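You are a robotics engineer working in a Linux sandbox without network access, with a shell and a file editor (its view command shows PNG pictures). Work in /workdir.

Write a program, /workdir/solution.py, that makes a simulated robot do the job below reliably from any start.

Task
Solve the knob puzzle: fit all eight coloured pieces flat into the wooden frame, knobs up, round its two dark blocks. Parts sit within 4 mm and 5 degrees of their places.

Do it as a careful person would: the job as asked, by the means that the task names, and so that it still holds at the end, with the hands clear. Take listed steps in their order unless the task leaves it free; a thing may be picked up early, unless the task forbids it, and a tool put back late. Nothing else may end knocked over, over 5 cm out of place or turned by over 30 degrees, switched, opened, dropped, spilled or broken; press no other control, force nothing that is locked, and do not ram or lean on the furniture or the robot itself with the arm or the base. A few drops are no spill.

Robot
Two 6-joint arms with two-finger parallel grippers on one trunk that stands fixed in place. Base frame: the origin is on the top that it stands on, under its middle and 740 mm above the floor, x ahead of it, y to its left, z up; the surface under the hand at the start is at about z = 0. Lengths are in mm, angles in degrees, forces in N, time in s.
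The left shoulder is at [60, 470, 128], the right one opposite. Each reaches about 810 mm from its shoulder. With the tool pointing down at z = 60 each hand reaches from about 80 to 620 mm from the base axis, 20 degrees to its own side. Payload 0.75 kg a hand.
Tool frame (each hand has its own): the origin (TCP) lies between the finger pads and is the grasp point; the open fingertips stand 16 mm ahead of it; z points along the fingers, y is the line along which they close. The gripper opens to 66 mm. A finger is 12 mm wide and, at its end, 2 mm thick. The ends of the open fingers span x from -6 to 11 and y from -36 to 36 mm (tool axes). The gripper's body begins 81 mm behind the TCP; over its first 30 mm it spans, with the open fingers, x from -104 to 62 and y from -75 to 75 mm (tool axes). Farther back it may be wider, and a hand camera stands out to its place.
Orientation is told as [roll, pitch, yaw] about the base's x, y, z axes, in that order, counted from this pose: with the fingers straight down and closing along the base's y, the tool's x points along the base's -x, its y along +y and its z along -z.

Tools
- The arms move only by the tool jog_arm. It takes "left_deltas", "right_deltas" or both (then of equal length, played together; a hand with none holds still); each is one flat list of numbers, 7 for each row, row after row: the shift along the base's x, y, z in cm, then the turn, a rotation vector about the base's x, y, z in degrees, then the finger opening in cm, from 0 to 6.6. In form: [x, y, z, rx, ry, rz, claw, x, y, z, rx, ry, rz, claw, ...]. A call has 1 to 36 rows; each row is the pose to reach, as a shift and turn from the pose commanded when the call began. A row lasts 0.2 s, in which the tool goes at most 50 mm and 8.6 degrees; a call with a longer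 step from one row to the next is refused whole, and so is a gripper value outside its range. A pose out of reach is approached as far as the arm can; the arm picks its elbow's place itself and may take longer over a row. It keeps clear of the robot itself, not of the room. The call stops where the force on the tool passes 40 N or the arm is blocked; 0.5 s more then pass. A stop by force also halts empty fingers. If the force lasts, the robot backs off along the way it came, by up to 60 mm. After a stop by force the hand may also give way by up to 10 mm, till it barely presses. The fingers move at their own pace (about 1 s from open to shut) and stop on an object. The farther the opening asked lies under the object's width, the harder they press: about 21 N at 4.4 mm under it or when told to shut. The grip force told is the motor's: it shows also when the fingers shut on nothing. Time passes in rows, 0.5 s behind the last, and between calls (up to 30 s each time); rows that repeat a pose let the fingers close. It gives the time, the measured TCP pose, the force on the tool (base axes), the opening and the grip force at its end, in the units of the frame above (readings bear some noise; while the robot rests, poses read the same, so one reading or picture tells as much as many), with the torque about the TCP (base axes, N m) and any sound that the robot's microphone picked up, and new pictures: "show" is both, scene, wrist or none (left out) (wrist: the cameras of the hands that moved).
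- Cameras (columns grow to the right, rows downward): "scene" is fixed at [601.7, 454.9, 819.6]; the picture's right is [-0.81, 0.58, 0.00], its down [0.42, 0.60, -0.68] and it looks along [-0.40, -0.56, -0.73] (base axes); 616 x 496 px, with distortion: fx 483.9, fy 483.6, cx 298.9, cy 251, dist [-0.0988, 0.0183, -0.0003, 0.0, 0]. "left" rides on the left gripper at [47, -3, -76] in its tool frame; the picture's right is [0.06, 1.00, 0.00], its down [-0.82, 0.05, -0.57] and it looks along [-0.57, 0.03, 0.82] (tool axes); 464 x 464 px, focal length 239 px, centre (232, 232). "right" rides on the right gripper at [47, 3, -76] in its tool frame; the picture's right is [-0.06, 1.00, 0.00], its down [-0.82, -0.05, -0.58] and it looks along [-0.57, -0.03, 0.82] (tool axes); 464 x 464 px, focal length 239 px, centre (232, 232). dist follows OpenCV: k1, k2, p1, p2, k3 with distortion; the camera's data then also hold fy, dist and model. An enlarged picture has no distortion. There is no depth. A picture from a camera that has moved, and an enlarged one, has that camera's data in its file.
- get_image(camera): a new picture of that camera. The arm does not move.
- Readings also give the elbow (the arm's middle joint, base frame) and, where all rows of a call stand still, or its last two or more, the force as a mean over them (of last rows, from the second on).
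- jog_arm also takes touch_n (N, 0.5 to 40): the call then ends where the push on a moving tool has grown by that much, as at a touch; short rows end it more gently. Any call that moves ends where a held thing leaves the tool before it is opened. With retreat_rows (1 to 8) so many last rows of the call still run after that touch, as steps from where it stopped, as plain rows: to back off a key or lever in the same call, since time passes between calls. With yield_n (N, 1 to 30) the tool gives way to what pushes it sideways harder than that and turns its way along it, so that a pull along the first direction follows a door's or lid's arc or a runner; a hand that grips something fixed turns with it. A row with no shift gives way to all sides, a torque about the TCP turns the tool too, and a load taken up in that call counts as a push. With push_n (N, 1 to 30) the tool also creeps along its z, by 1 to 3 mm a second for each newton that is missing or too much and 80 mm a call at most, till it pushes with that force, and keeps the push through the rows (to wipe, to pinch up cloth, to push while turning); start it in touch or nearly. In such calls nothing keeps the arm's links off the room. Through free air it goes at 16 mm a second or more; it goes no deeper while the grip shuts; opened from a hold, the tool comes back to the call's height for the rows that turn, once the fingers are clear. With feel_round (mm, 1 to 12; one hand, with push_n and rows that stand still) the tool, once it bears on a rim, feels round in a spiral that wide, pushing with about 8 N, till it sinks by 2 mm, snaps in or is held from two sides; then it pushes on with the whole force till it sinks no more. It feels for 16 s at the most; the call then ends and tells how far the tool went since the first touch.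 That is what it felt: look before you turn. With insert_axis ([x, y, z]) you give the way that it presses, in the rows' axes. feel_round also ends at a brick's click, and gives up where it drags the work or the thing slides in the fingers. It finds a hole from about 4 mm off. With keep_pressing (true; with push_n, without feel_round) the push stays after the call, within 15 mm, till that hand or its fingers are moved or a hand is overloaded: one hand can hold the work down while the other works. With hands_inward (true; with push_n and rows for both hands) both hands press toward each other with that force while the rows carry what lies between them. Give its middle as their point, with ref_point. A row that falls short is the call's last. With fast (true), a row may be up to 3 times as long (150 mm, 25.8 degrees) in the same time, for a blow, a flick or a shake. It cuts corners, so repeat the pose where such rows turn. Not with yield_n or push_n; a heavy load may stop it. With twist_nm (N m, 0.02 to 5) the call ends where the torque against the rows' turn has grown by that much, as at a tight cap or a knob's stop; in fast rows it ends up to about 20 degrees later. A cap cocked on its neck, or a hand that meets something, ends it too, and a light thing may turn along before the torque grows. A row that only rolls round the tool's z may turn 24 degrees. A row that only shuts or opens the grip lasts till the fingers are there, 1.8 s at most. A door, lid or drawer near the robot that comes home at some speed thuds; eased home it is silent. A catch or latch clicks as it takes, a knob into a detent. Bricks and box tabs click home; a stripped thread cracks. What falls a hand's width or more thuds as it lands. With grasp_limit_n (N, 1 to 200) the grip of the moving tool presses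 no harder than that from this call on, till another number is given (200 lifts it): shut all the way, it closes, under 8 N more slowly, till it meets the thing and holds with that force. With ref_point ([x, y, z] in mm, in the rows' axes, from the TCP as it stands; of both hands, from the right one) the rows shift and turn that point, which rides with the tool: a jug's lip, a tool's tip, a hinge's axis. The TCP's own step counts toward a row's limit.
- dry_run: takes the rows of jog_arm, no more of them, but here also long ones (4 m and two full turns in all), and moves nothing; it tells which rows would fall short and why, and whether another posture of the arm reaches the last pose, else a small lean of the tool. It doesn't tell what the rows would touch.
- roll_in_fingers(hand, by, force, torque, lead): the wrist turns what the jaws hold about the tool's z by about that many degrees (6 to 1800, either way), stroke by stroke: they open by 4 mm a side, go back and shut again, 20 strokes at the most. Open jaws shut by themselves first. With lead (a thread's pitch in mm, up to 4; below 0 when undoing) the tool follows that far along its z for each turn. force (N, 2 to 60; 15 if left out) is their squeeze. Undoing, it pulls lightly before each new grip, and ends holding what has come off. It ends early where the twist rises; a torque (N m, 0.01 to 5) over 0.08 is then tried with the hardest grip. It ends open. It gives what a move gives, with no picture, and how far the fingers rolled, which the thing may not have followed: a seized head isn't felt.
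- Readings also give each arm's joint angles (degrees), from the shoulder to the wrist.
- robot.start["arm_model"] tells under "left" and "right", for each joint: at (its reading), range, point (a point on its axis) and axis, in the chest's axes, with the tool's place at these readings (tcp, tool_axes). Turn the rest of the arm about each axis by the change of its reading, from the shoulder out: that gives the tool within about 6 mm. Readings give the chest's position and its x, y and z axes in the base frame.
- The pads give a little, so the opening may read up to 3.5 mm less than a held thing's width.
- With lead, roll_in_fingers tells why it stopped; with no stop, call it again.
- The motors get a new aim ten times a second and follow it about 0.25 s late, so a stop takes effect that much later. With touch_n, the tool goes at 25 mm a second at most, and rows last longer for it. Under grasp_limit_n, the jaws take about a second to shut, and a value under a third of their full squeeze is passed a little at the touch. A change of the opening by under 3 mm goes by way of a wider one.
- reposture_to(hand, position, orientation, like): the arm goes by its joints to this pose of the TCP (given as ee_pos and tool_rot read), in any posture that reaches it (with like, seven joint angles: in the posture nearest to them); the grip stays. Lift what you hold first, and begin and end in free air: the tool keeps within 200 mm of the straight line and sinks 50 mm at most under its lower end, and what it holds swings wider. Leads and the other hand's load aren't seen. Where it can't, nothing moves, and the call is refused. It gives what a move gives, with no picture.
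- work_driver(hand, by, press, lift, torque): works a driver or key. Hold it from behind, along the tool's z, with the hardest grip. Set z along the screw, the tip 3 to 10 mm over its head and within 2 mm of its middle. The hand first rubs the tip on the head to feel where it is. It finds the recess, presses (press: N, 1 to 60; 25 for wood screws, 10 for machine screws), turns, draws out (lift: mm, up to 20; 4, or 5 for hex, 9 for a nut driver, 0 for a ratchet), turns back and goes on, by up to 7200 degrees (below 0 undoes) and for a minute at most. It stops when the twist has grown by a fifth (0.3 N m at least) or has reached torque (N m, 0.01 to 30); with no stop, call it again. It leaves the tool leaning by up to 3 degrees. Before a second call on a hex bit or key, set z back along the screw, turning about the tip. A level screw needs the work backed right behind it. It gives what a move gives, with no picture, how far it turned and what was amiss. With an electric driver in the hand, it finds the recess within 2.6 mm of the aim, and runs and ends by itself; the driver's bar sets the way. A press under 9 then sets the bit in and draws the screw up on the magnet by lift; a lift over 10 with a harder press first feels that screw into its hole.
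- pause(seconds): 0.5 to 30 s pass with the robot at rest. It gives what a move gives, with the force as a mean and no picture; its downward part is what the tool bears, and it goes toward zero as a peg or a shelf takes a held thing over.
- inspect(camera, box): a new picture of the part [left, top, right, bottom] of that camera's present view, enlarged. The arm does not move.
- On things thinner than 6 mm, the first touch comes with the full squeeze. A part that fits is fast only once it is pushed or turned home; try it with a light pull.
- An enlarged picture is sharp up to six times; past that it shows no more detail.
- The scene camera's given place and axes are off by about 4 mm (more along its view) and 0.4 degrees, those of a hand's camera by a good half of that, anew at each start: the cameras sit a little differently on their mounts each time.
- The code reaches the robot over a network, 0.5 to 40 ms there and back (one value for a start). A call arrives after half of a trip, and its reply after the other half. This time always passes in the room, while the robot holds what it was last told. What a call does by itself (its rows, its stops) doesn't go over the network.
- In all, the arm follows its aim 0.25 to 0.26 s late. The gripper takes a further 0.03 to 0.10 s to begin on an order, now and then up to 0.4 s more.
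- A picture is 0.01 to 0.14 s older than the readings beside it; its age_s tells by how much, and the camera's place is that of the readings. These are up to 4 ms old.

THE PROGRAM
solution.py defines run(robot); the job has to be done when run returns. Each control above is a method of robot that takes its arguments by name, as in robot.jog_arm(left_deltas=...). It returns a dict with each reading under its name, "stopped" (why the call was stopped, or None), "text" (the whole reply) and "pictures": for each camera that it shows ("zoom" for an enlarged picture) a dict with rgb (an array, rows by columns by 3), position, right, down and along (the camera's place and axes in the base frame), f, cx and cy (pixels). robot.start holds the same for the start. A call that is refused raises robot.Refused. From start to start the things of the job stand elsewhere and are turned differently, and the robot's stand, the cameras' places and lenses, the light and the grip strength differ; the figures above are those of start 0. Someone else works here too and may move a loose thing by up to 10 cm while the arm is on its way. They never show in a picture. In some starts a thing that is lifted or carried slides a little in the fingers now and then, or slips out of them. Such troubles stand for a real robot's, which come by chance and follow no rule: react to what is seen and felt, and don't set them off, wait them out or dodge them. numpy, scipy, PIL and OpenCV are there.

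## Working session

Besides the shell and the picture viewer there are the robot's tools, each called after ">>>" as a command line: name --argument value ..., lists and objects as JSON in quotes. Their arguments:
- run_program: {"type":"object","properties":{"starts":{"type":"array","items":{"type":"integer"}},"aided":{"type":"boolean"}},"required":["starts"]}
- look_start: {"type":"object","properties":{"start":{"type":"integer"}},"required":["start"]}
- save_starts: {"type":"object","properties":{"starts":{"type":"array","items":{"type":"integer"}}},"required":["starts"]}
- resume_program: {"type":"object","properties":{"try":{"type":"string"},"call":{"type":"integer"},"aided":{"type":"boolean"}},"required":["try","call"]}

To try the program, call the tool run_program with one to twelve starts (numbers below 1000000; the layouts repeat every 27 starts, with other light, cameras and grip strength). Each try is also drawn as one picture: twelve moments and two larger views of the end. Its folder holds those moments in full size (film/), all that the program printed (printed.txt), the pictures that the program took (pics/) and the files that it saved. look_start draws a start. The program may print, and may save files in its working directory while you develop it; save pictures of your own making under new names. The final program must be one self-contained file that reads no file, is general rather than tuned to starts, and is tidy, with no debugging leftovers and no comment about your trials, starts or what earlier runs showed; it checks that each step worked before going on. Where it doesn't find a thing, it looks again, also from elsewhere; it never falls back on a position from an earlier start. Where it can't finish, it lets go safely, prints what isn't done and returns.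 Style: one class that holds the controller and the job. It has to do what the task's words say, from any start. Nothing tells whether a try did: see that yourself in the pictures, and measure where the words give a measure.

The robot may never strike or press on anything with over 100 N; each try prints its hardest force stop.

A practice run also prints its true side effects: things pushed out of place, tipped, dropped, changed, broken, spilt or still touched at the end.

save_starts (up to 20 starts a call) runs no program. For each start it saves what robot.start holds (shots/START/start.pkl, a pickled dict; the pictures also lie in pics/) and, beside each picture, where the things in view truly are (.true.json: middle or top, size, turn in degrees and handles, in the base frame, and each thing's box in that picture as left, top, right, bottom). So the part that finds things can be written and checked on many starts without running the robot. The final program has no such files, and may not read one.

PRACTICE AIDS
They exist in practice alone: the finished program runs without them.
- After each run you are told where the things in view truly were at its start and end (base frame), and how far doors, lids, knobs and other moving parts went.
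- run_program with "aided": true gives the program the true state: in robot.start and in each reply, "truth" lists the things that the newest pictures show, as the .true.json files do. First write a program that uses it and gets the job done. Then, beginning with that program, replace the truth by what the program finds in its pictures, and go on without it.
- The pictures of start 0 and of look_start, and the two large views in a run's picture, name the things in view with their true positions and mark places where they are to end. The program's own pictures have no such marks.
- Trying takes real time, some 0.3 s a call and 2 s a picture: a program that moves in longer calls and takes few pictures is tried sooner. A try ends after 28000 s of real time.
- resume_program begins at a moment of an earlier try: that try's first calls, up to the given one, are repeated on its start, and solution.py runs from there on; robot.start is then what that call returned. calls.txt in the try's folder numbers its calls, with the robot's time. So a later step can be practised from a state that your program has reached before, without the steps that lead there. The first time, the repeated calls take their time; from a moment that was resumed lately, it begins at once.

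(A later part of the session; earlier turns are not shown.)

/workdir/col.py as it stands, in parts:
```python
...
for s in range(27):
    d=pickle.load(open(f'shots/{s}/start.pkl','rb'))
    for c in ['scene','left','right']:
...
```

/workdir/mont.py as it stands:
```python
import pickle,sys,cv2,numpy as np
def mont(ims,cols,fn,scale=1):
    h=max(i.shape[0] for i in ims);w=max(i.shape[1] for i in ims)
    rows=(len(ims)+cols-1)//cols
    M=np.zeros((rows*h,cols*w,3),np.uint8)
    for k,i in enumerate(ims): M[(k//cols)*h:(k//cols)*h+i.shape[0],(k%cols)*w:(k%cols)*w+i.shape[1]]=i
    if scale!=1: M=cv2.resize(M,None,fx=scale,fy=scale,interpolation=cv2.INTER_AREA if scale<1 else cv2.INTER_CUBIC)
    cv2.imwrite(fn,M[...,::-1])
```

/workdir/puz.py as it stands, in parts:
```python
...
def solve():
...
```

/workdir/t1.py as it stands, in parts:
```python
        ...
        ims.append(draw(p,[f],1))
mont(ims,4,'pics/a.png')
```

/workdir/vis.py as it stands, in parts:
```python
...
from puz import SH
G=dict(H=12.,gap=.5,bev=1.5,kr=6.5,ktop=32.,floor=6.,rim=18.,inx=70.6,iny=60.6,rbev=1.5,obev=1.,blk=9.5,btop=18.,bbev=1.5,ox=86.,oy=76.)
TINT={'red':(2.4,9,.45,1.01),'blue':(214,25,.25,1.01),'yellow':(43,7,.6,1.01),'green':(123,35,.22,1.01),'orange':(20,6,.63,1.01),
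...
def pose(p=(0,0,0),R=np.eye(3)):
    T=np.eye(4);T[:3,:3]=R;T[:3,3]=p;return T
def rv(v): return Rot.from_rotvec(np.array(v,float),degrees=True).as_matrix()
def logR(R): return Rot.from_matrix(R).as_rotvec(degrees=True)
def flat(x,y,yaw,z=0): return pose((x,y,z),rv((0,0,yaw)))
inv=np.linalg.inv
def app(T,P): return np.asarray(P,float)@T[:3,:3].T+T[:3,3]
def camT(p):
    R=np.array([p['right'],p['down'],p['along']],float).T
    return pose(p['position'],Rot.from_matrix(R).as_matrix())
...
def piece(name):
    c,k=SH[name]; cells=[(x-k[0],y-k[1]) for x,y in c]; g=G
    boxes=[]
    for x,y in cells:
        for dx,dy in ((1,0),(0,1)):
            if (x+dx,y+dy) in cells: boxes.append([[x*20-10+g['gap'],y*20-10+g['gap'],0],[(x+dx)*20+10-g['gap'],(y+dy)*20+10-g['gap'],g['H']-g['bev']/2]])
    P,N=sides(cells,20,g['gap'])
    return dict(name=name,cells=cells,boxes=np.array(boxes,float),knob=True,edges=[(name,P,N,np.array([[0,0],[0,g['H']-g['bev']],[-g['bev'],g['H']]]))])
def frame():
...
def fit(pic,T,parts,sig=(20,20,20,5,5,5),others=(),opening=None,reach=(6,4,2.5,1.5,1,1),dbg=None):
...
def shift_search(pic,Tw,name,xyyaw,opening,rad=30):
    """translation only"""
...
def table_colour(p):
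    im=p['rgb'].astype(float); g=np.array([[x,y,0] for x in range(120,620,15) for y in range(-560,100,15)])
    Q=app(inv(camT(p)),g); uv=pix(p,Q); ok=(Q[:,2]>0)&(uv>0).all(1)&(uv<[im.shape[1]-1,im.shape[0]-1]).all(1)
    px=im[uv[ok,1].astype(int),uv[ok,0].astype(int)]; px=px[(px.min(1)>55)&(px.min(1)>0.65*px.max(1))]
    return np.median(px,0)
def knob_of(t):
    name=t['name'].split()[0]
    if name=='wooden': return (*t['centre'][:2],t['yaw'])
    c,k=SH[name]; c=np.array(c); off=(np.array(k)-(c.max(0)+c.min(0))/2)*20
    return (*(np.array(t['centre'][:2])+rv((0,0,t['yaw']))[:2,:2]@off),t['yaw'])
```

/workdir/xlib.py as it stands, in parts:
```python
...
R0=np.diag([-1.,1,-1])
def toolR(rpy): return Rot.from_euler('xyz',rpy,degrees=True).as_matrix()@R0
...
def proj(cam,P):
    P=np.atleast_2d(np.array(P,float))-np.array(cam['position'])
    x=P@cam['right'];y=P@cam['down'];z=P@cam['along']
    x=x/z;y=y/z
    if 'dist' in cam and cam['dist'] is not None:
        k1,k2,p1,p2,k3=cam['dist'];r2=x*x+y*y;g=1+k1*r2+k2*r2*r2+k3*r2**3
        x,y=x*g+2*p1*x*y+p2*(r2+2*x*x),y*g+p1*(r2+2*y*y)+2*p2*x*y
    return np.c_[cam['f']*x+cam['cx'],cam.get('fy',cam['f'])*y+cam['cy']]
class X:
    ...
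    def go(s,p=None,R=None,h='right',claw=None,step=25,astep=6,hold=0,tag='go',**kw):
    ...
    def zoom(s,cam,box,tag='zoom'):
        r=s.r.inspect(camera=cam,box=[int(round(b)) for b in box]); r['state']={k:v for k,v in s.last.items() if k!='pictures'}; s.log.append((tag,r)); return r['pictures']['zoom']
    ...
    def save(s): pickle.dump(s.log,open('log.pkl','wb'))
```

```bash
cd /workdir; cat > t3.py <<'E'
from vis import *
import vis,pickle,sys,os
if not os.path.exists('cal.pkl'):
  D=[]
  for run in ['006_start1','008_start2','008_start4','008_start18']:
    L=pickle.load(open(f'runs/{run}/log.pkl','rb'))
    T={t['name'].split()[0]:t for t in L[0][1]['truth'] if 'puzzle' in t['name']}
    tb=table_colour(L[0][1]['pictures']['right'])
    for tag,r in L:
      T.update({t['name'].split()[0]:t for t in r.get('truth',[]) if 'puzzle' in t['name']})
      if tag=='f' or tag.startswith('h_'):
        p=r['pictures']['zoom']; p['lin']=(p['rgb']/tb).astype(np.float32)
        name='frame' if tag=='f' else tag[2:]; t=knob_of(T['wooden' if tag=='f' else name])
        Tw=camT(p); g=shift_search(p,Tw,name,t,66); m=frame() if name=='frame' else piece(name)
        Tc,f=fit(p,inv(Tw)@flat(*g),[(m,np.eye(4))],opening=66,sig=(20,20,20,2,2,5))
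        if f['q']>.7: D.append((name,p,Tc))
  pickle.dump(D,open('cal.pkl','wb'))
D=pickle.load(open('cal.pkl','rb'))
for a in sys.argv[1:]:
    k,v=a.split('='); G[k]=float(v)
res={}; Q=[]
for name,p,Tc in D:
    m=frame() if name=='frame' else piece(name)
    Tc,f=fit(p,Tc,[(m,np.eye(4))],opening=66,sig=(20,20,20,1,1,5),reach=(2,1.5,1,1)); Q.append((name=='frame',f['q'],f['rms']))
    o=inv(Tc)[:3,3]
    # view angle in the edge's normal plane
    g=f['J'][:,:3]; sl=np.degrees(np.arctan2(g[:,2],np.hypot(g[:,0],g[:,1])))
    for kd,s,r,ok in zip(f['kind'],sl,f['r']/f['sc'],f['good']):
        if ok: res.setdefault(kd if kd in('wood','rim','block') else 'piece',[]).append((s,r))
for k,v in res.items():
    v=np.array(v); print(k,' '.join(f"{a}:{np.median(v[m,1]):.2f}({v[m,1].std():.2f})" for a in range(-60,70,10) if (m:=abs(v[:,0]-a)<5).sum()>15))
Q=np.array(Q); print(Q[Q[:,0]==1].mean(0),Q[Q[:,0]==0].mean(0))
E
python3 t3.py; python3 t3.py obev=0.3 floor=8;  python3 t3.py obev=0.3 floor=8 ox=85.7 oy=75.7 rbev=2 bbev=2
```

```text
piece -40:-0.01(0.25) -30:-0.01(0.16) -20:-0.01(0.12) -10:-0.00(0.28) 0:0.02(0.10) 10:0.01(0.08) 20:-0.01(0.21) 30:-0.02(0.17) 40:-0.01(0.12) 50:-0.00(0.06)
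wood -30:-0.69(0.33) -20:-0.19(0.12) -10:-0.39(0.49) 0:-0.09(0.52) 10:-0.08(0.06) 20:-0.04(0.10) 30:0.04(0.12) 40:0.09(0.11) 50:0.09(0.13) 60:0.07(0.25)
rim -60:0.26(0.21) -50:0.18(0.28) -40:0.27(0.20) -30:0.17(0.19) -20:0.03(0.19) -10:-0.26(0.17) 0:-0.39(0.32) 10:-0.02(0.12) 20:-0.14(0.17)
block -40:-3.60(0.20) -30:-2.07(0.45) -20:-1.19(0.30) -10:-0.48(0.40) 0:0.07(0.26) 10:0.11(0.19) 20:0.29(0.22) 30:0.14(0.26) 40:0.13(0.24) 50:0.21(0.18)
[1.         0.93804461 0.19937549] [0.         0.93915549 0.08764027]
piece -40:-0.01(0.25) -30:-0.01(0.16) -20:-0.01(0.12) -10:-0.00(0.28) 0:0.02(0.10) 10:0.01(0.08) 20:-0.01(0.21) 30:-0.02(0.17) 40:-0.01(0.12) 50:-0.00(0.06)
wood -30:-0.50(0.34) -20:-0.15(0.12) -10:-0.37(0.48) 0:-0.09(0.52) 10:-0.04(0.06) 20:-0.09(0.12) 30:-0.05(0.11) 40:-0.06(0.11) 50:-0.11(0.11) 60:-0.15(0.25)
rim -60:-0.08(0.16) -50:-0.17(0.25) -40:-0.06(0.20) -30:-0.05(0.19) -20:-0.09(0.23) -10:-0.41(0.22) 0:-0.41(0.31) 10:-0.02(0.12) 20:-0.17(0.18)
block -40:-1.98(0.25) -30:-1.18(0.46) -20:-0.68(0.20) -10:-0.21(0.28) 0:0.17(0.24) 10:0.16(0.19) 20:0.35(0.19) 30:0.39(0.38) 40:0.36(0.25) 50:0.21(0.25)
[1.         0.92999975 0.20597262] [0.         0.93915549 0.08764027]
piece -40:-0.01(0.25) -30:-0.01(0.16) -20:-0.01(0.12) -10:-0.00(0.28) 0:0.02(0.10) 10:0.01(0.08) 20:-0.01(0.21) 30:-0.02(0.17) 40:-0.01(0.12) 50:-0.00(0.06)
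wood -30:-0.19(0.32) -20:-0.07(0.11) -10:-0.29(0.52) 0:-0.08(0.39) 10:-0.06(0.06) 20:-0.07(0.10) 30:-0.05(0.11) 40:-0.10(0.13) 50:-0.17(0.18) 60:-0.27(0.19)
rim -60:-0.43(0.30) -50:-0.23(0.17) -40:-0.11(0.21) -30:-0.05(0.19) -20:-0.08(0.22) -10:-0.29(0.16) 0:-0.24(0.25) 10:-0.02(0.12) 20:-0.10(0.13)
block -40:-1.45(0.10) -30:-0.93(0.26) -20:-0.50(0.22) -10:-0.14(0.25) 0:0.17(0.24) 10:0.16(0.19) 20:0.35(0.19) 30:0.41(0.33) 40:0.61(0.30) 50:0.19(0.17)
[1.         0.95110495 0.20609353] [0.         0.93915549 0.08764027]
```

```bash
cd /workdir; sed -i 's/floor=6\./floor=10./; s/obev=1\./obev=.6/' vis.py; cat > kin.py <<'E'
import numpy as np
from scipy.spatial.transform import Rotation as Rot
UP,FO,HAND,BEND=305.9,300.,200.,11.2
def ik(p,R,h='right'):
    sh=np.array([60,-470. if h=='right' else 470.,128]); w=p-R[:,2]*HAND-sh
    a=np.arctan2(w[1],w[0]); r=np.hypot(w[0],w[1]); d=np.linalg.norm(w)
    up=np.arctan2(w[2],r)+np.arccos(np.clip((UP**2+d*d-FO**2)/(2*UP*d),-1,1))
    fo=np.arctan2(w[2]-UP*np.sin(up),r-UP*np.cos(up))
    F=Rot.from_euler('ZY',[a,-fo]).as_matrix()
    M=F.T@R@np.array([[0,0,1],[0,1,0],[1,0,0.]])@np.diag([1,1,-1.])
    e=Rot.from_matrix(M).as_euler('XYX',degrees=True)
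    return np.array([np.degrees(a),90-np.degrees(up)-BEND,np.degrees(up-fo)+BEND,*e])
E
cat > t4.py <<'E'
from vis import *
from kin import ik
from xlib import toolR
import sys,pickle
np.set_printoptions(suppress=True,linewidth=200)
L=pickle.load(open(f'runs/{sys.argv[1]}/log.pkl','rb'))
T={t['name'].split()[0]:t for t in L[0][1]['truth'] if 'puzzle' in t['name']}
tb=table_colour(L[0][1]['pictures']['right']); m=frame(); t=knob_of(T['wooden']); e0=None
for tag,r in L:
    if tag!='step': continue
    p=r['pictures']['right']; p['lin']=(p['rgb']/tb).astype(np.float32)
    Tw=camT(p); g=shift_search(p,Tw,'frame',t,66)
    Tc,f=fit(p,inv(Tw)@flat(*g),[(m,np.eye(4))],opening=66,sig=(20,20,20,2,2,5))
    Tt=flat(*t)@inv(Tc); tcp=np.array(r['right_ee_pos']); R=toolR(r['right_tool_rot'])
    E=Tt@inv(Tw); e=np.r_[app(E,tcp)-tcp,logR(E[:3,:3])]
    if e0 is None: e0=e; print(ik(tcp,R),r['right_joint angles'])
    print(np.round(r['cmd'][0]-tcp,1),'jerr',np.round(ik(*r['cmd'])-ik(tcp,R),2),'true-read',np.round(e-e0,2))
E
python3 t4.py 007_start1
```

```text
[ 53.23916814  -2.10671752 115.99492323  -1.04813371  66.39384975  53.4654533 ] [53.2, -2.1, 0.0, 116.0, -1.0, 66.4, 53.3]
[5.8 3.3 1.4] jerr [-1.05  0.81 -1.26  1.05  0.16 -1.28] true-read [0. 0. 0. 0. 0. 0.]
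[5.9 2.9 0.5] jerr [-1.11  0.84 -1.1   1.05 -0.02 -1.33] true-read [ 1.33  1.18  1.21 -0.08  0.04  0.03]
[5.2 3.  0.4] jerr [-0.94  0.75 -0.98  0.96 -0.11 -1.13] true-read [ 1.2   1.15  0.9  -0.1   0.09  0.05]
[5.1 3.7 1.1] jerr [-0.89  0.73 -1.11  1.03 -0.04 -1.1 ] true-read [ 1.16  1.21  1.   -0.09  0.14  0.02]
[4.8 4.2 0.7] jerr [-0.79  0.8  -1.11  1.03 -0.1  -1.  ] true-read [ 1.2   1.48  1.02 -0.14  0.12  0.02]
[5.1 3.3 0.7] jerr [-0.89  0.76 -1.06  0.96 -0.03 -0.97] true-read [ 1.25  1.06  0.91 -0.03  0.07  0.02]
[3.9 3.4 0.6] jerr [-0.71  0.65 -0.91  0.96 -0.07 -0.9 ] true-read [ 1.37  1.11  0.9  -0.09  0.09  0.02]
[2.8 3.3 0.5] jerr [-0.57  0.53 -0.74  0.96 -0.12 -0.76] true-read [ 1.45  1.01  0.94 -0.07  0.1   0.02]
[1.8 3.2 0.5] jerr [-0.45  0.4  -0.59  0.96 -0.14 -0.63] true-read [ 1.42  0.98  0.86 -0.03  0.13  0.02]
[1.6 2.6 0.2] jerr [-0.48  0.32 -0.43  0.96 -0.22 -0.47] true-read [ 1.73  1.03  0.99 -0.09  0.16 -0.  ]
[1.3 2.4 0.4] jerr [-0.47  0.24 -0.38  0.96 -0.19 -0.45] true-read [ 1.37  1.01  1.03 -0.02  0.1   0.04]
[0.4 2.3 0.4] jerr [-0.35  0.13 -0.25  0.96 -0.22 -0.34] true-read [ 1.45  0.85  1.04 -0.07  0.09  0.02]
[0.6 1.8 0.7] jerr [-0.47  0.01 -0.16  1.03 -0.26 -0.48] true-read [ 1.5   1.09  1.07 -0.06  0.07 -0.01]
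[-0.3  1.8  0.8] jerr [-0.35 -0.09 -0.06  1.03 -0.26 -0.36] true-read [ 1.34  1.24  1.03 -0.11  0.13  0.01]
[0.7 1.9 0.8] jerr [-0.48  0.03 -0.21  1.03 -0.24 -0.49] true-read [ 1.42  1.23  0.97 -0.08  0.17  0.02]
[1.8 1.9 0.8] jerr [-0.63  0.15 -0.35  1.03 -0.21 -0.64] true-read [ 1.35  1.26  0.97 -0.11  0.15  0.01]
[2.8 1.9 0.8] jerr [-0.77  0.25 -0.48  1.03 -0.19 -0.78] true-read [ 1.34  1.09  0.98 -0.02  0.15  0.03]
[2.8 2.9 0.8] jerr [-0.66  0.39 -0.64  1.03 -0.17 -0.67] true-read [ 1.32  1.31  1.03 -0.11  0.13  0.02]
[2.7 3.8 0.7] jerr [-0.55  0.52 -0.77  1.03 -0.16 -0.56] true-read [ 1.36  1.16  0.98 -0.06  0.13  0.03]
[2.3 4.2 0.6] jerr [-0.41  0.59 -0.83  0.96 -0.09 -0.4 ] true-read [ 1.07  0.7   0.95 -0.05  0.11  0.03]
[2.3 4.5 0.1] jerr [-0.38  0.67 -0.82  0.96 -0.18 -0.47] true-read [1.26 0.95 1.02 0.01 0.06 0.03]
[2.1 5.  0.2] jerr [-0.3   0.71 -0.89  0.96 -0.15 -0.39] true-read [ 1.04  1.27  0.94 -0.17  0.14 -0.02]
[2.1 3.9 0.2] jerr [-0.42  0.55 -0.71  0.96 -0.18 -0.5 ] true-read [ 1.    1.13  1.04 -0.08  0.13  0.02]
[2.1 2.9 0.1] jerr [-0.52  0.42 -0.53  0.96 -0.23 -0.61] true-read [ 1.06  1.35  0.94 -0.16  0.15 -0.  ]
[2.1 1.8 0.1] jerr [-0.64  0.27 -0.34  0.96 -0.26 -0.72] true-read [ 0.98  1.18  0.98 -0.08  0.11  0.02]
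[2.  0.6 0.1] jerr [-0.76  0.17 -0.23  0.98 -0.14 -0.86] true-read [ 1.08  1.05  0.99 -0.05  0.12  0.03]
[2.5 0.4 0.9] jerr [-0.88  0.   -0.2   1.03 -0.22 -0.99] true-read [ 1.32  1.11  0.86 -0.05  0.08  0.02]
[2.9 0.1 1.5] jerr [-0.92 -0.08 -0.22  0.94 -0.17 -1.  ] true-read [ 1.24  1.13  0.96 -0.06  0.12  0.05]
[ 2.9 -0.2  2.5] jerr [-0.99 -0.25 -0.23  1.01 -0.08 -1.2 ] true-read [ 1.4   1.49  1.14 -0.1   0.14  0.07]
[ 3.2 -0.4  2.7] jerr [-1.01 -0.3  -0.22  0.92 -0.1  -1.18] true-read [ 1.48  1.37  0.84 -0.11  0.09  0.03]
[2.7 1.3 2.7] jerr [-0.76 -0.11 -0.44  0.92 -0.06 -0.93] true-read [ 1.45  1.38  1.03 -0.12  0.12  0.05]
[2.8 2.4 2.7] jerr [-0.69  0.   -0.57  0.99 -0.12 -0.89] true-read [ 1.56  1.18  0.96 -0.07  0.15  0.06]
[2.8 3.4 2.6] jerr [-0.58  0.15 -0.73  0.99 -0.12 -0.78] true-read [ 1.57  1.37  0.95 -0.13  0.16  0.04]
[2.7 3.4 3.5] jerr [-0.57  0.07 -0.82  0.99  0.06 -0.77] true-read [ 1.5   1.18  1.08 -0.06  0.1   0.06]
[3.1 3.8 4.5] jerr [-0.57  0.01 -0.95  0.97  0.11 -0.76] true-read [ 1.36  1.29  0.86 -0.12  0.12  0.02]
[3.4 4.2 5.3] jerr [-0.56 -0.05 -1.05  0.94  0.13 -0.74] true-read [ 1.33  1.09  0.91 -0.03  0.1   0.05]
[3.7 4.4 5.4] jerr [-0.57 -0.08 -1.04  0.92  0.01 -0.73] true-read [1.34 0.95 0.92 0.02 0.09 0.06]
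[3.4 4.2 5.2] jerr [-0.59 -0.17 -0.89  0.99 -0.13 -0.77] true-read [ 1.35  1.06  0.75 -0.04  0.13  0.06]
[2.9 3.7 4.1] jerr [-0.54 -0.08 -0.77  0.94 -0.13 -0.71] true-read [ 1.42  1.34  0.96 -0.17  0.14  0.04]
[2.8 2.9 3.1] jerr [-0.62 -0.04 -0.61  0.96 -0.19 -0.8 ] true-read [ 1.39  1.32  1.05 -0.1   0.12  0.04]
[2.8 2.9 2. ] jerr [-0.64  0.13 -0.58  0.98 -0.25 -0.83] true-read [ 1.36  1.1   1.01 -0.04  0.1   0.06]
[1.7 2.2 0.8] jerr [-0.58  0.18 -0.38  1.03 -0.21 -0.79] true-read [ 1.17  1.19  1.08 -0.09  0.07  0.01]
[ 1.7  2.3 -0.2] jerr [-0.57  0.27 -0.28  1.03 -0.4  -0.78] true-read [ 1.31  1.16  1.03 -0.09  0.1   0.  ]
[ 1.3  1.4 -0.6] jerr [-0.55  0.31 -0.25  0.92 -0.17 -0.71] true-read [ 1.22  0.85  0.97 -0.    0.1   0.06]
[ 1.2  1.3 -1.5] jerr [-0.59  0.4  -0.17  1.   -0.29 -0.8 ] true-read [1.29 0.85 0.91 0.01 0.08 0.06]
[ 1.2  1.3 -1.8] jerr [-0.55  0.47 -0.19  0.94 -0.26 -0.74] true-read [ 1.4   1.06  1.01 -0.05  0.09  0.05]
[ 1.5  1.6 -0.8] jerr [-0.55  0.38 -0.29  0.92 -0.2  -0.72] true-read [ 1.3   1.1   1.02 -0.05  0.05  0.06]
[1.5 1.6 0.3] jerr [-0.55  0.29 -0.42  0.92  0.01 -0.72] true-read [ 1.37  1.19  1.09 -0.07  0.05  0.05]
[2.6 2.8 1.1] jerr [-0.59  0.3  -0.59  0.94 -0.18 -0.77] true-read [1.18 1.08 0.83 0.01 0.11 0.04]
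[2.8 3.1 1.1] jerr [-0.58  0.27 -0.56  0.92 -0.32 -1.65] true-read [ 1.27  1.18  0.84 -0.04  0.14  0.03]
[3.1 2.8 1. ] jerr [-0.58  0.3  -0.57  0.79 -0.3  -0.99] true-read [ 1.45  0.65  1.09 -0.16  0.11 -0.15]
[2.9 2.8 1. ] jerr [-0.51  0.24 -0.5   0.71 -0.37 -1.09] true-read [1.15 1.04 0.91 0.01 0.11 0.01]
[3.2 3.2 0.9] jerr [-0.54  0.2  -0.44  0.77 -0.61 -0.24] true-read [ 1.38  0.79  1.09 -0.01  0.09  0.02]
[2.4 2.6 1. ] jerr [-0.51  0.28 -0.54  0.8  -0.17 -0.43] true-read [ 1.4   1.62  1.16 -0.06  0.18  0.05]
[3.  3.1 1.1] jerr [-0.56  0.26 -0.55  0.84 -0.38 -0.1 ] true-read [ 1.31  1.28  0.99 -0.13  0.15  0.04]
[3.2 2.3 0.8] jerr [-0.59  0.29 -0.51  0.7  -0.29  0.03] true-read [ 1.24  1.18  0.98 -0.13  0.15  0.12]
[2.4 3.6 0.6] jerr [-0.49  0.27 -0.46  0.96 -0.54 -0.57] true-read [ 1.02  1.25  0.85 -0.07  0.11  0.09]
[2.5 3.3 0.5] jerr [-0.5   0.3  -0.47  0.9  -0.47 -1.16] true-read [ 1.52  0.73  1.06 -0.14  0.09 -0.14]
[2.6 2.5 0.8] jerr [-0.57  0.24 -0.45  0.85 -0.33 -1.31] true-read [ 1.54  1.03  0.8  -0.02  0.11  0.05]
```

```bash
cd /workdir
cat > walls.py <<'E'
from xlib import *
from mont import mont
ims=[]
for s in [0,1,2,5,9,14,18,19,23,22,17,12]:
    d=pickle.load(open(f'shots/{s}/start.pkl','rb')); p=d['pictures']['scene']
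    X_,Y_=np.meshgrid(np.arange(-150,850,2.5),np.arange(300,-900,-2.5))
    uv=proj(p,np.c_[X_.ravel(),Y_.ravel(),np.zeros(X_.size)]).astype(np.float32).reshape(*X_.shape,2)
    im=cv2.remap(p['rgb'],uv[...,0]-.5,uv[...,1]-.5,cv2.INTER_LINEAR)
    for x in (0,600,700): im[::4,int((x+150)/2.5)]=(0,255,255)
    for y in (0,-600,-700,-800): im[int((300-y)/2.5),::4]=(0,255,255)
    cv2.putText(im,str(s),(5,20),0,.7,(255,255,255),2); ims.append(im)
mont(ims,4,'pics/a.png')
E
python3 walls.py
```

```text
(no output)
```

View /workdir/pics/a.png

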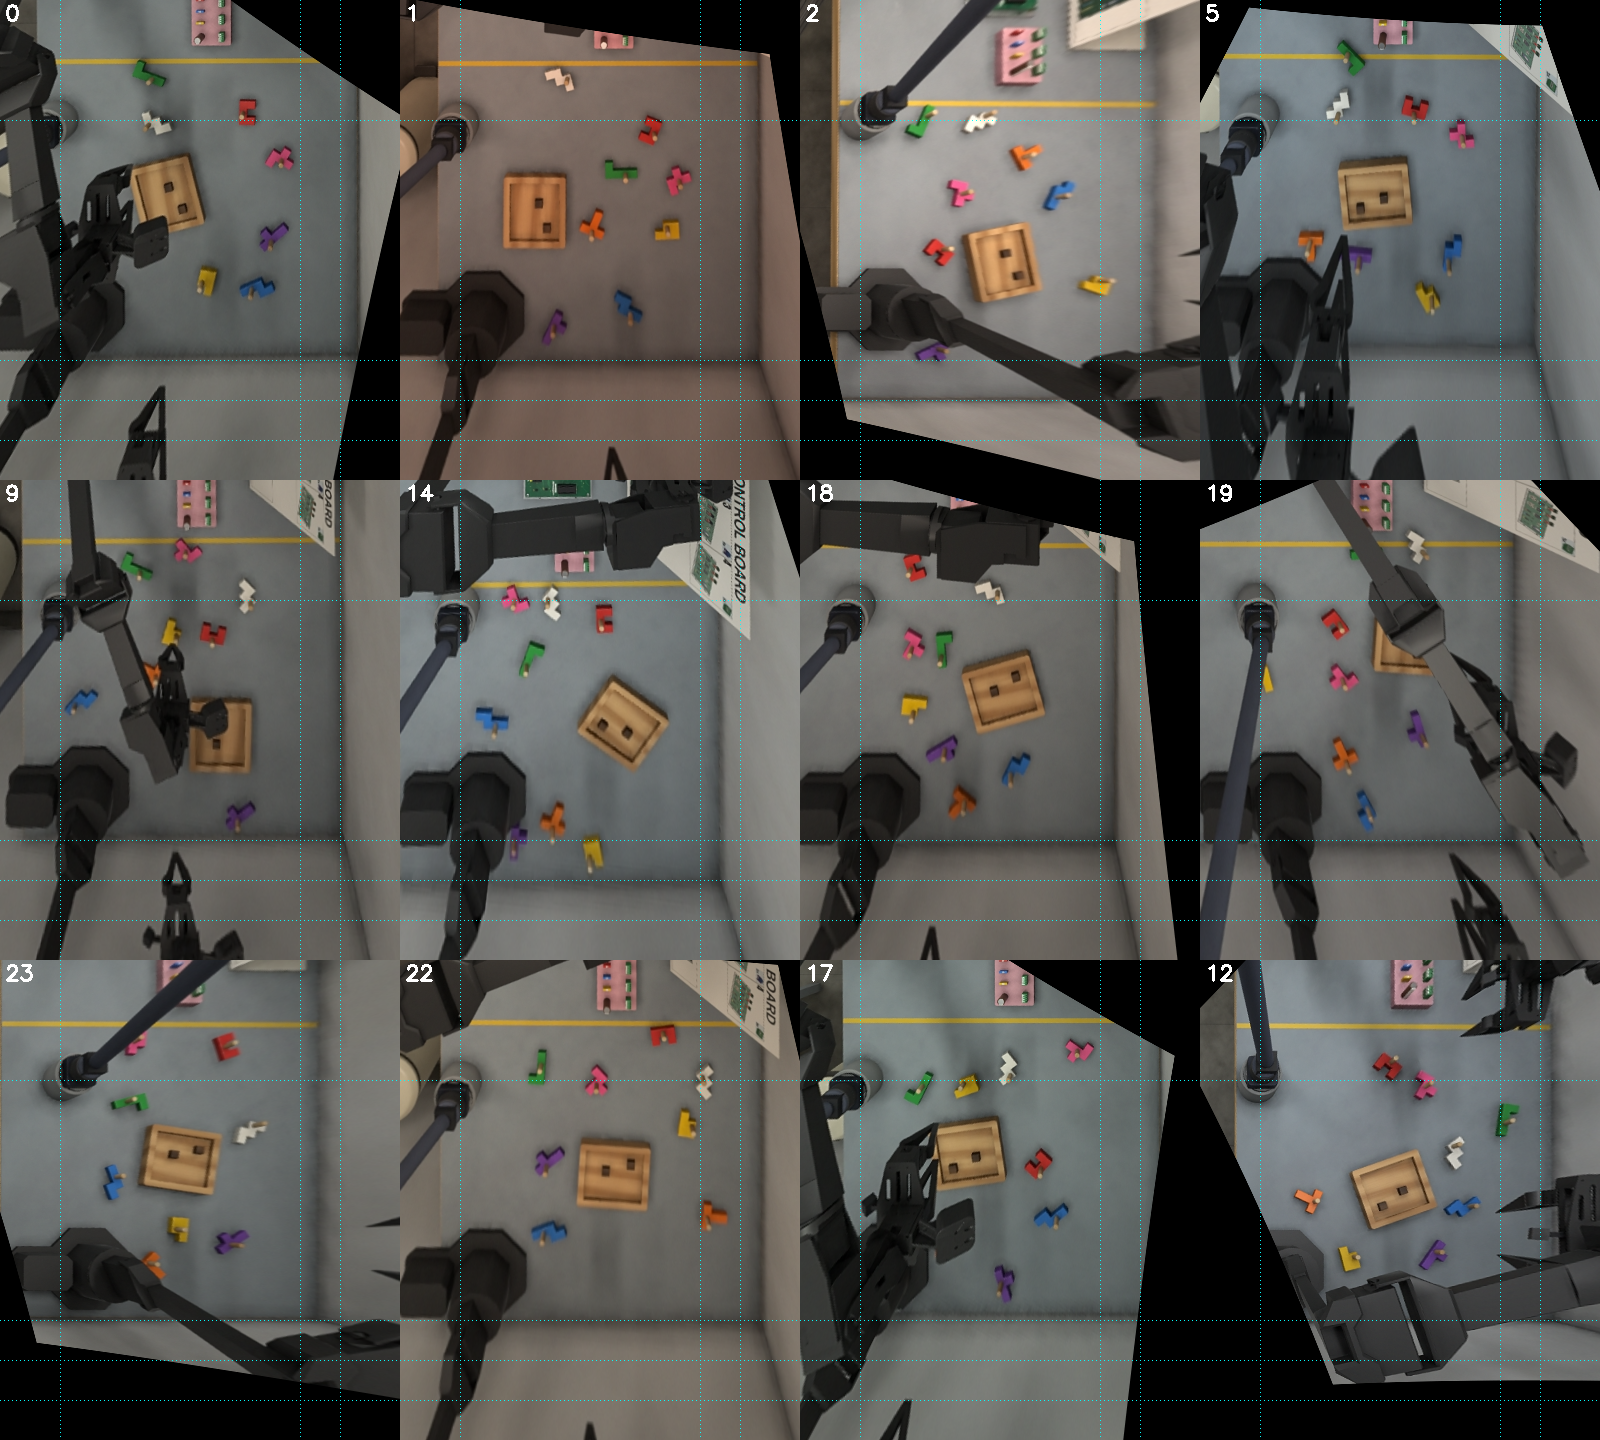

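```bash
cd /workdir; cat > solution.py <<'E'
import sys; sys.path.insert(0,'/workdir')
from xlib import *
import vis, kin
from vis import *
np.set_printoptions(suppress=True,linewidth=200)
def run(robot):
    x=X(robot)
    T={t['name'].split()[0]:t for t in robot.start['truth'] if 'puzzle' in t['name']}
    sc=robot.start['pictures']['scene']; tb=table_colour(robot.start['pictures']['right'])
    p=np.array([380,-330,130.]); d=p+[0,0,80]-sc['position']; d/=np.linalg.norm(d)
    z=np.array([0,0,-1.]); z-=d*(z@d); z/=np.linalg.norm(z)
    for R in (np.c_[np.cross(-d,z),-d,z],np.c_[d,np.cross(z,d),z]):
        print(logR(R@R0.T))
        x.go(p,R,hold=2); u,v=proj(sc,p-z*110)[0]; x.zoom('scene',[u-110,v-90,u+110,v+90],tag='prof')
    x.go(p,R0)
    x.zoom('right',[122,120,342,250],tag='tips')
    # repeatability
    p0=np.array([330,-230,90.])
    def dither(amps,rep=1):
        p,R=x.cmd['right']; rows=[]
        for i,a in enumerate(amps):
            q=kin.ik(p,R)
            J=np.array([(kin.ik(p+e[:3],rv(e[3:])@R)-q)/.01 for e in np.eye(6)*.01]).T
            e=np.linalg.solve(J,np.array([.35,.45,-.45,.5,.3,.6])*a*(-1)**i)
            rows+=[*(e[:3]/10),*e[3:],6.6]*rep
        rows+=[0,0,0,0,0,0,6.6]
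        x.last=robot.jog_arm(right_deltas=[float(v) for v in rows])
    rng=np.random.default_rng(0)
    for mode in ['none','dither1','dither2','approach']:
        for k in range(5):
            x.go(p0+rng.normal(size=3)*10,rv(rng.normal(size=3)*2)@R0)
            if mode=='approach':
                x.go(p0+[-6,6,10],rv([1.5,1.5,2])@R0,hold=1); x.go(p0,R0,step=3)
            else: x.go(p0,R0)
            if mode=='dither1': dither(np.linspace(2.2,.6,24))
            if mode=='dither2': dither(np.linspace(1.8,.5,17),2)
            print(mode,np.round(x.pose()[0]-p0,1),x.last['right_tool_rot'],np.round(kin.ik(p0,R0)-kin.ik(*x.pose()),2))
    for k in range(3):
        x.last=robot.pause(seconds=1); print('pause',np.round(x.pose()[0]-p0,1),x.last['right_tool_rot'],x.last['right_ft_force'])
    # grasp
    name='green'; t=knob_of(T[name]); m=piece(name)
    R=rv([0,0,t[2]])@R0
    goal=np.array([t[0],t[1],32.]); x.go(goal+[0,0,40],R,claw=4,hold=2)
    for h in (40,20,8,0):
        p=x.zoom('right',[102,0,362,260],tag='pre'); p['lin']=(p['rgb']/tb).astype(np.float32); Tw=camT(p)
        Tc,f=fit(p,inv(Tw)@flat(*shift_search(p,Tw,name,t,40)),[(m,np.eye(4))],opening=40,sig=(20,20,20,1,1,5))
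        Tp=Tw@Tc; goal=app(Tp,[0,0,32]); print(h,goal,f['q'])
        x.go(x.cmd['right'][0]+goal+[0,0,h]-x.pose()[0],hold=1,step=8); print(x.pose()[0])
    r=x.go(claw=0,hold=2); print(r['text'])
    x.zoom('right',[102,0,362,260],tag='held')
    r=x.go(x.cmd['right'][0]+[0,0,40],step=8,hold=2,show='both',tag='lift'); print(r['text'],r['truth'])
    x.zoom('right',[102,0,362,260],tag='held')
    u,v=proj(sc,x.pose()[0])[0]; x.zoom('scene',[u-50,v-40,u+50,v+40],tag='held')
    x.save()
E
```

```text
(no output)
```

>>> run_program --starts '[1]' --aided true

```text
start 1: the program ran to its end; ended at 131 s after 78 calls; force stops 0; side effects: kp green is still touched; picture: runs/009_start1/film.png
truly, at the start (base frame, mm): wooden puzzle frame middle [191.0, -211.0, 9.0], turned 90.0 degrees; red puzzle piece middle [475.0, -17.0, 16.0], turned 68.0 degrees; blue puzzle piece middle [420.0, -450.0, 16.0], turned 63.0 degrees; yellow puzzle piece middle [516.0, -262.0, 16.0], turned -87.0 degrees; green puzzle piece middle [403.0, -113.0, 16.0], turned 1.0 degrees; orange puzzle piece middle [338.0, -244.0, 16.0], turned 158.0 degrees; pink puzzle piece middle [546.0, -138.0, 16.0], turned 108.0 degrees; purple puzzle piece middle [242.0, -506.0, 16.0], turned -26.0 degrees; white puzzle piece middle [251.0, 107.0, 16.0], turned -164.0 degrees; control board leaflet middle [614.0, 490.0, 133.0], turned -90.0 degrees; red fuse middle [361.0, 303.0, 19.0], turned -90.0 degrees; green terminal block middle [413.0, 297.0, 20.0], turned -90.0 degrees; purple stepper driver middle [415.0, 649.0, 12.0], turned -180.0 degrees; blue fuse middle [361.0, 275.0, 19.0], turned -90.0 degrees; green terminal block middle [413.0, 255.0, 20.0], turned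 -90.0 degrees; black relay middle [335.0, 680.0, 18.0], turned -96.0 degrees
truly, at the end (base frame, mm): wooden puzzle frame middle [191.0, -211.0, 9.0], turned 90.0 degrees; red puzzle piece middle [475.0, -17.0, 16.0], turned 68.0 degrees; blue puzzle piece middle [420.0, -450.0, 16.0], turned 63.0 degrees; green puzzle piece middle [400.0, -117.0, 40.0], turned 1.0 degrees; orange puzzle piece middle [338.0, -244.0, 16.0], turned 158.0 degrees; pink puzzle piece middle [546.0, -138.0, 16.0], turned 108.0 degrees; purple puzzle piece middle [242.0, -506.0, 16.0], turned -26.0 degrees; white puzzle piece middle [251.0, 107.0, 16.0], turned -164.0 degrees; control board leaflet middle [614.0, 490.0, 133.0], turned -90.0 degrees; red fuse middle [361.0, 303.0, 19.0], turned -90.0 degrees; green terminal block middle [413.0, 297.0, 20.0], turned -90.0 degrees; purple stepper driver middle [415.0, 649.0, 12.0], turned -180.0 degrees; blue fuse middle [361.0, 275.0, 19.0], turned -90.0 degrees; green terminal block middle [413.0, 213.0, 20.0], turned -90.0 degrees; brown capacitor middle [361.0, 211.0, 29.0], turned -90.0 degrees; green terminal block middle [413.0, 255.0, 20.0], turned -90.0 degrees
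t_elbow: [209.7, -321.3, 345.3]
right joints allow a turn about the tool's z of: [130.0, -220.0]
chest position: [0.0, -0.0, 128.0]
chest axes: [[1.0, 0.0, 0.0], [0.0, 1.0, 0.0], [0.0, 0.0, 1.0]] [{'name': 'wooden puzzle frame', 'centre': [191.0, -211.0, 9.0], 'size': [172.0, 152.0, 18.0], 'yaw': 90.0, 'tilt': 0, 'foot_top_z': [0.0, 18.0]}, {'name': 'red puzzle piece', 'centre': [475.0, -17.0, 16.0], 'size': [59.0, 39.0, 32.0], 'yaw': 68.0, 'tilt': 0, 'foot_top_z': [0.0, 32.0]}, {'name': 'blue puzzle piece', 'centre': [420.0, -450.0, 16.0], 'size': [39.0, 79.0, 32.0], 'yaw': 63.0, 'tilt': 0, 'foot_top_z': [0.0, 32.0]}, {'name': 'green puzzle piece', 'centre': [400.0, -117.0, 39.0], 'size': [79.0, 39.0, 32.0], 'yaw': 1.0, 'tilt': 2, 'foot_top_z': [22.0, 57.0]}, {'name': 'orange puzzle piece', 'centre': [338.0, -244.0, 16.0], 'size': [59.0, 59.0, 32.0], 'yaw': 158.0, 'tilt': 0, 'foot_top_z': [0.0, 32.0]}, {'name': 'pink puzzle piece', 'centre': [546.0, -138.0, 16.0], 'size': [59.0, 59.0, 32.0], 'yaw': 108.0, 'tilt': 0, 'foot_top_z': [0.0, 32.0]}, {'name': 'purple puzzle piece', 'centre': [242.0, -506.0, 16.0], 'size': [39.0, 79.0, 32.0], 'yaw': -26.0, 'tilt': 0, 'foot_top_z': [0.0, 32.0]}, {'name': 'white puzzle piece', 'centre': [251.0, 107.0, 16.0], 'size': [59.0, 59.0, 32.0], 'yaw': -164.0, 'tilt': 0, 'foot_top_z': [0.0, 32.0]}, {'name': 'control board leaflet', 'centre': [614.0, 490.0, 133.0], 'size': [420.0, 193.0, 265.0], 'yaw': -90.0, 'tilt': 0, 'foot_top_z': [0.0, 265.0]}, {'name': 'red fuse', 'centre': [361.0, 303.0, 19.0], 'size': [5.0, 19.0, 20.0], 'yaw': -90.0, 'tilt': 0, 'foot_top_z': [10.0, 29.0]}, {'name': 'green terminal block', 'centre': [413.0, 297.0, 20.0], 'size': [22.0, 13.0, 24.0], 'yaw': -90.0, 'tilt': 0, 'foot_top_z': [8.0, 32.0]}, {'name': 'purple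 stepper driver', 'centre': [415.0, 649.0, 12.0], 'size': [20.0, 23.0, 23.0], 'yaw': -180.0, 'tilt': 0, 'foot_top_z': [0.0, 23.0]}, {'name': 'blue fuse', 'centre': [361.0, 275.0, 19.0], 'size': [5.0, 19.0, 20.0], 'yaw': -90.0, 'tilt': 0, 'foot_top_z': [10.0, 29.0]}, {'name': 'green terminal block', 'centre': [413.0, 213.0, 20.0], 'size': [22.0, 13.0, 24.0], 'yaw': -90.0, 'tilt': 0, 'foot_top_z': [8.0, 32.0]}, {'name': 'brown capacitor', 'centre': [361.0, 211.0, 29.0], 'size': [18.0, 18.0, 39.0], 'yaw': -90.0, 'tilt': 0, 'foot_top_z': [9.0, 48.0]}, {'name': 'green terminal block', 'centre': [413.0, 255.0, 20.0], 'size': [22.0, 13.0, 24.0], 'yaw': -90.0, 'tilt': 0, 'foot_top_z': [8.0, 32.0]}]
```

```bash
cd /workdir; grep -v "^left\|^chest" runs/009_start1/printed.txt | cut -c1-150; python3 -c "
from mont import *
from xlib import *
L=pickle.load(open('runs/009_start1/log.pkl','rb'))
ims=[]
for t,r in L:
    if t=='prof':
        p=r['pictures']['zoom']; st=r['state']; R=toolR(st['right_tool_rot']); ax=R[:,0] if not ims else R[:,1]
        A,B=np.meshgrid(np.arange(-170,130,.6),np.arange(-260,40,.6))
        uv=proj(p,np.array(st['right_ee_pos'])+A.reshape(-1,1)*ax+B.reshape(-1,1)*R[:,2]).astype(np.float32).reshape(*A.shape,2)
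        im=np.clip(cv2.remap(p['rgb'],uv[...,0],uv[...,1],1)*1.6,0,255).astype(np.uint8)
        for a in (-150,-100,-50,0,50,100): im[::5,int((a+170)/.6)]=(0,255,255)
        for b in (-250,-200,-150,-100,-50,0): im[int((b+260)/.6),::5]=(0,255,255)
        ims.append(im)
ims+=[r['pictures']['zoom']['rgb'] for t,r in L if t in('tips','held')]
mont(ims,3,'pics/a.png')
"
```

```text
[37.78239475  0.165119    0.48251166]
[ 29.73969095 -29.48088148  86.90549137]
none [-1.1 -1.5  3.5] [-0.3, -0.9, 0.3] [-0.4   0.88 -0.43  0.91  0.02 -0.49]
none [-2.4 -0.2 -3.4] [-1.0, -0.2, 0.1] [-0.72 -0.27 -0.37  0.97  0.11 -1.05]
none [-5.8 -3.9 -0.5] [-1.0, -0.3, -0.2] [-0.68  0.87 -1.27  1.04 -0.06 -1.34]
none [-5.4 -2.8 -1.4] [-0.6, -0.1, 0.6] [-0.53  0.7  -1.23  0.57  0.21 -0.18]
none [-2.  -0.9 -3.9] [-1.0, -0.1, 0.0] [-0.55 -0.32 -0.4   0.9   0.13 -0.95]
dither1 [-2.6 -1.5 -1.9] [-0.6, -0.2, 0.1] [-0.42  0.19 -0.66  0.64  0.22 -0.6 ]
dither1 [-1.9 -2.4 -1. ] [-0.7, -0.5, 0.2] [-0.39  0.38 -0.72  0.95  0.24 -0.61]
dither1 [-3.  -2.1 -2.6] [-0.7, 0.0, -0.1] [-0.36  0.12 -0.72  0.58  0.13 -0.71]
dither1 [-3.  -2.4 -2.7] [-0.8, 0.0, -0.2] [-0.36  0.11 -0.72  0.66  0.08 -0.85]
dither1 [-2.7 -2.8 -1.1] [-0.7, -0.3, -0.1] [-0.36  0.42 -0.8   0.8   0.13 -0.81]
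dither2 [-3.2 -3.6 -1.9] [-0.8, 0.1, -0.1] [-0.21  0.29 -0.8   0.59 -0.1  -0.56]
dither2 [-3.6 -3.2 -1.2] [-0.9, 0.0, -0.2] [-0.37  0.36 -0.74  0.74 -0.23 -0.9 ]
dither2 [-3.5 -2.2 -2.8] [-0.7, 0.0, 0.2] [-0.4   0.18 -0.84  0.58  0.19 -0.46]
dither2 [-3.9 -2.7 -1.4] [-0.8, -0.1, 0.0] [-0.46  0.41 -0.85  0.73 -0.03 -0.78]
dither2 [-4.  -2.2 -1.7] [-0.8, 0.0, -0.2] [-0.49  0.3  -0.76  0.66 -0.08 -0.98]
approach [-3.3  0.3  0.4] [-0.3, -0.2, 0.6] [-0.58  0.39 -0.43  0.4  -0.   -0.16]
approach [-2.2  0.5  1.7] [0.0, -0.5, 0.6] [-0.48  0.59 -0.42  0.37  0.21 -0.04]
approach [-3.3 -0.5  3. ] [0.0, -0.6, 0.6] [-0.51  0.99 -0.68  0.44  0.14 -0.1 ]
approach [-3.3  0.   2.8] [-0.3, -0.4, 0.7] [-0.62  0.71 -0.35  0.54 -0.26 -0.16]
approach [-2.3 -0.2  3. ] [-0.2, -0.7, 0.6] [-0.56  0.79 -0.42  0.68  0.02 -0.26]
pause [-2.3 -0.3  2.7] [-0.2, -0.7, 0.6] [0.1, 0.8, 1.0]
pause [-2.4 -0.4  2.5] [-0.3, -0.7, 0.6] [-0.2, 0.2, 0.9]
pause [-2.4 -0.7  2.5] [-0.3, -0.7, 0.6] [-0.6, -0.7, 0.4]
40 [ 413.10919244 -121.58671128   31.87426677] 1.0
[ 413.5 -121.7   71.2]
20 [ 413.17733268 -121.61747383   31.89917182] 1.0
[ 414.2 -119.8   56.3]
8 [ 412.72276127 -121.70378837   31.51816219] 1.0
[ 412.1 -121.6   39.2]
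0 [ 412.81378224 -121.8795       31.82427398] 1.0
[ 412.3 -121.2   32.1]
t: 128.5
right_ee_pos: [412.3, -121.2, 31.3]
right_tool_rot: [-0.5, -0.5, 1.0]
right_ft_force: [-1.2, -1.3, 3.7]
right_mean force: [-0.22, -0.73, 3.15]
right_wrist_torque: [0.08, 0.01, 0.06]
right_opening: 10.6
right_grip_force: 30.6
right_joint angles: [45.0, 34.1, 0.0, 77.9, -0.7, 68.1, 44.2]
right_elbow: [212.6, -316.3, 343.3]
right joints allow a turn about the tool's z of: [130.0, -220.0]
t: 130.5
right_ee_pos: [408.7, -124.6, 55.3]
right_tool_rot: [-1.9, 1.0, 1.0]
right_ft_force: [0.0, 0.9, -2.2]
right_mean force: [0.7, 0.65, -2.3]
right_wrist_torque: [0.1, 0.01, 0.0]
right_opening: 10.6
right_grip_force: 30.6
right_joint angles: [45.0, 32.9, 0.0, 75.2, -0.7, 74.0, 44.2]
right_elbow: [209.7, -321.3, 345.3]
right joints allow a turn about the tool's z of: [130.0, -220.0]
```

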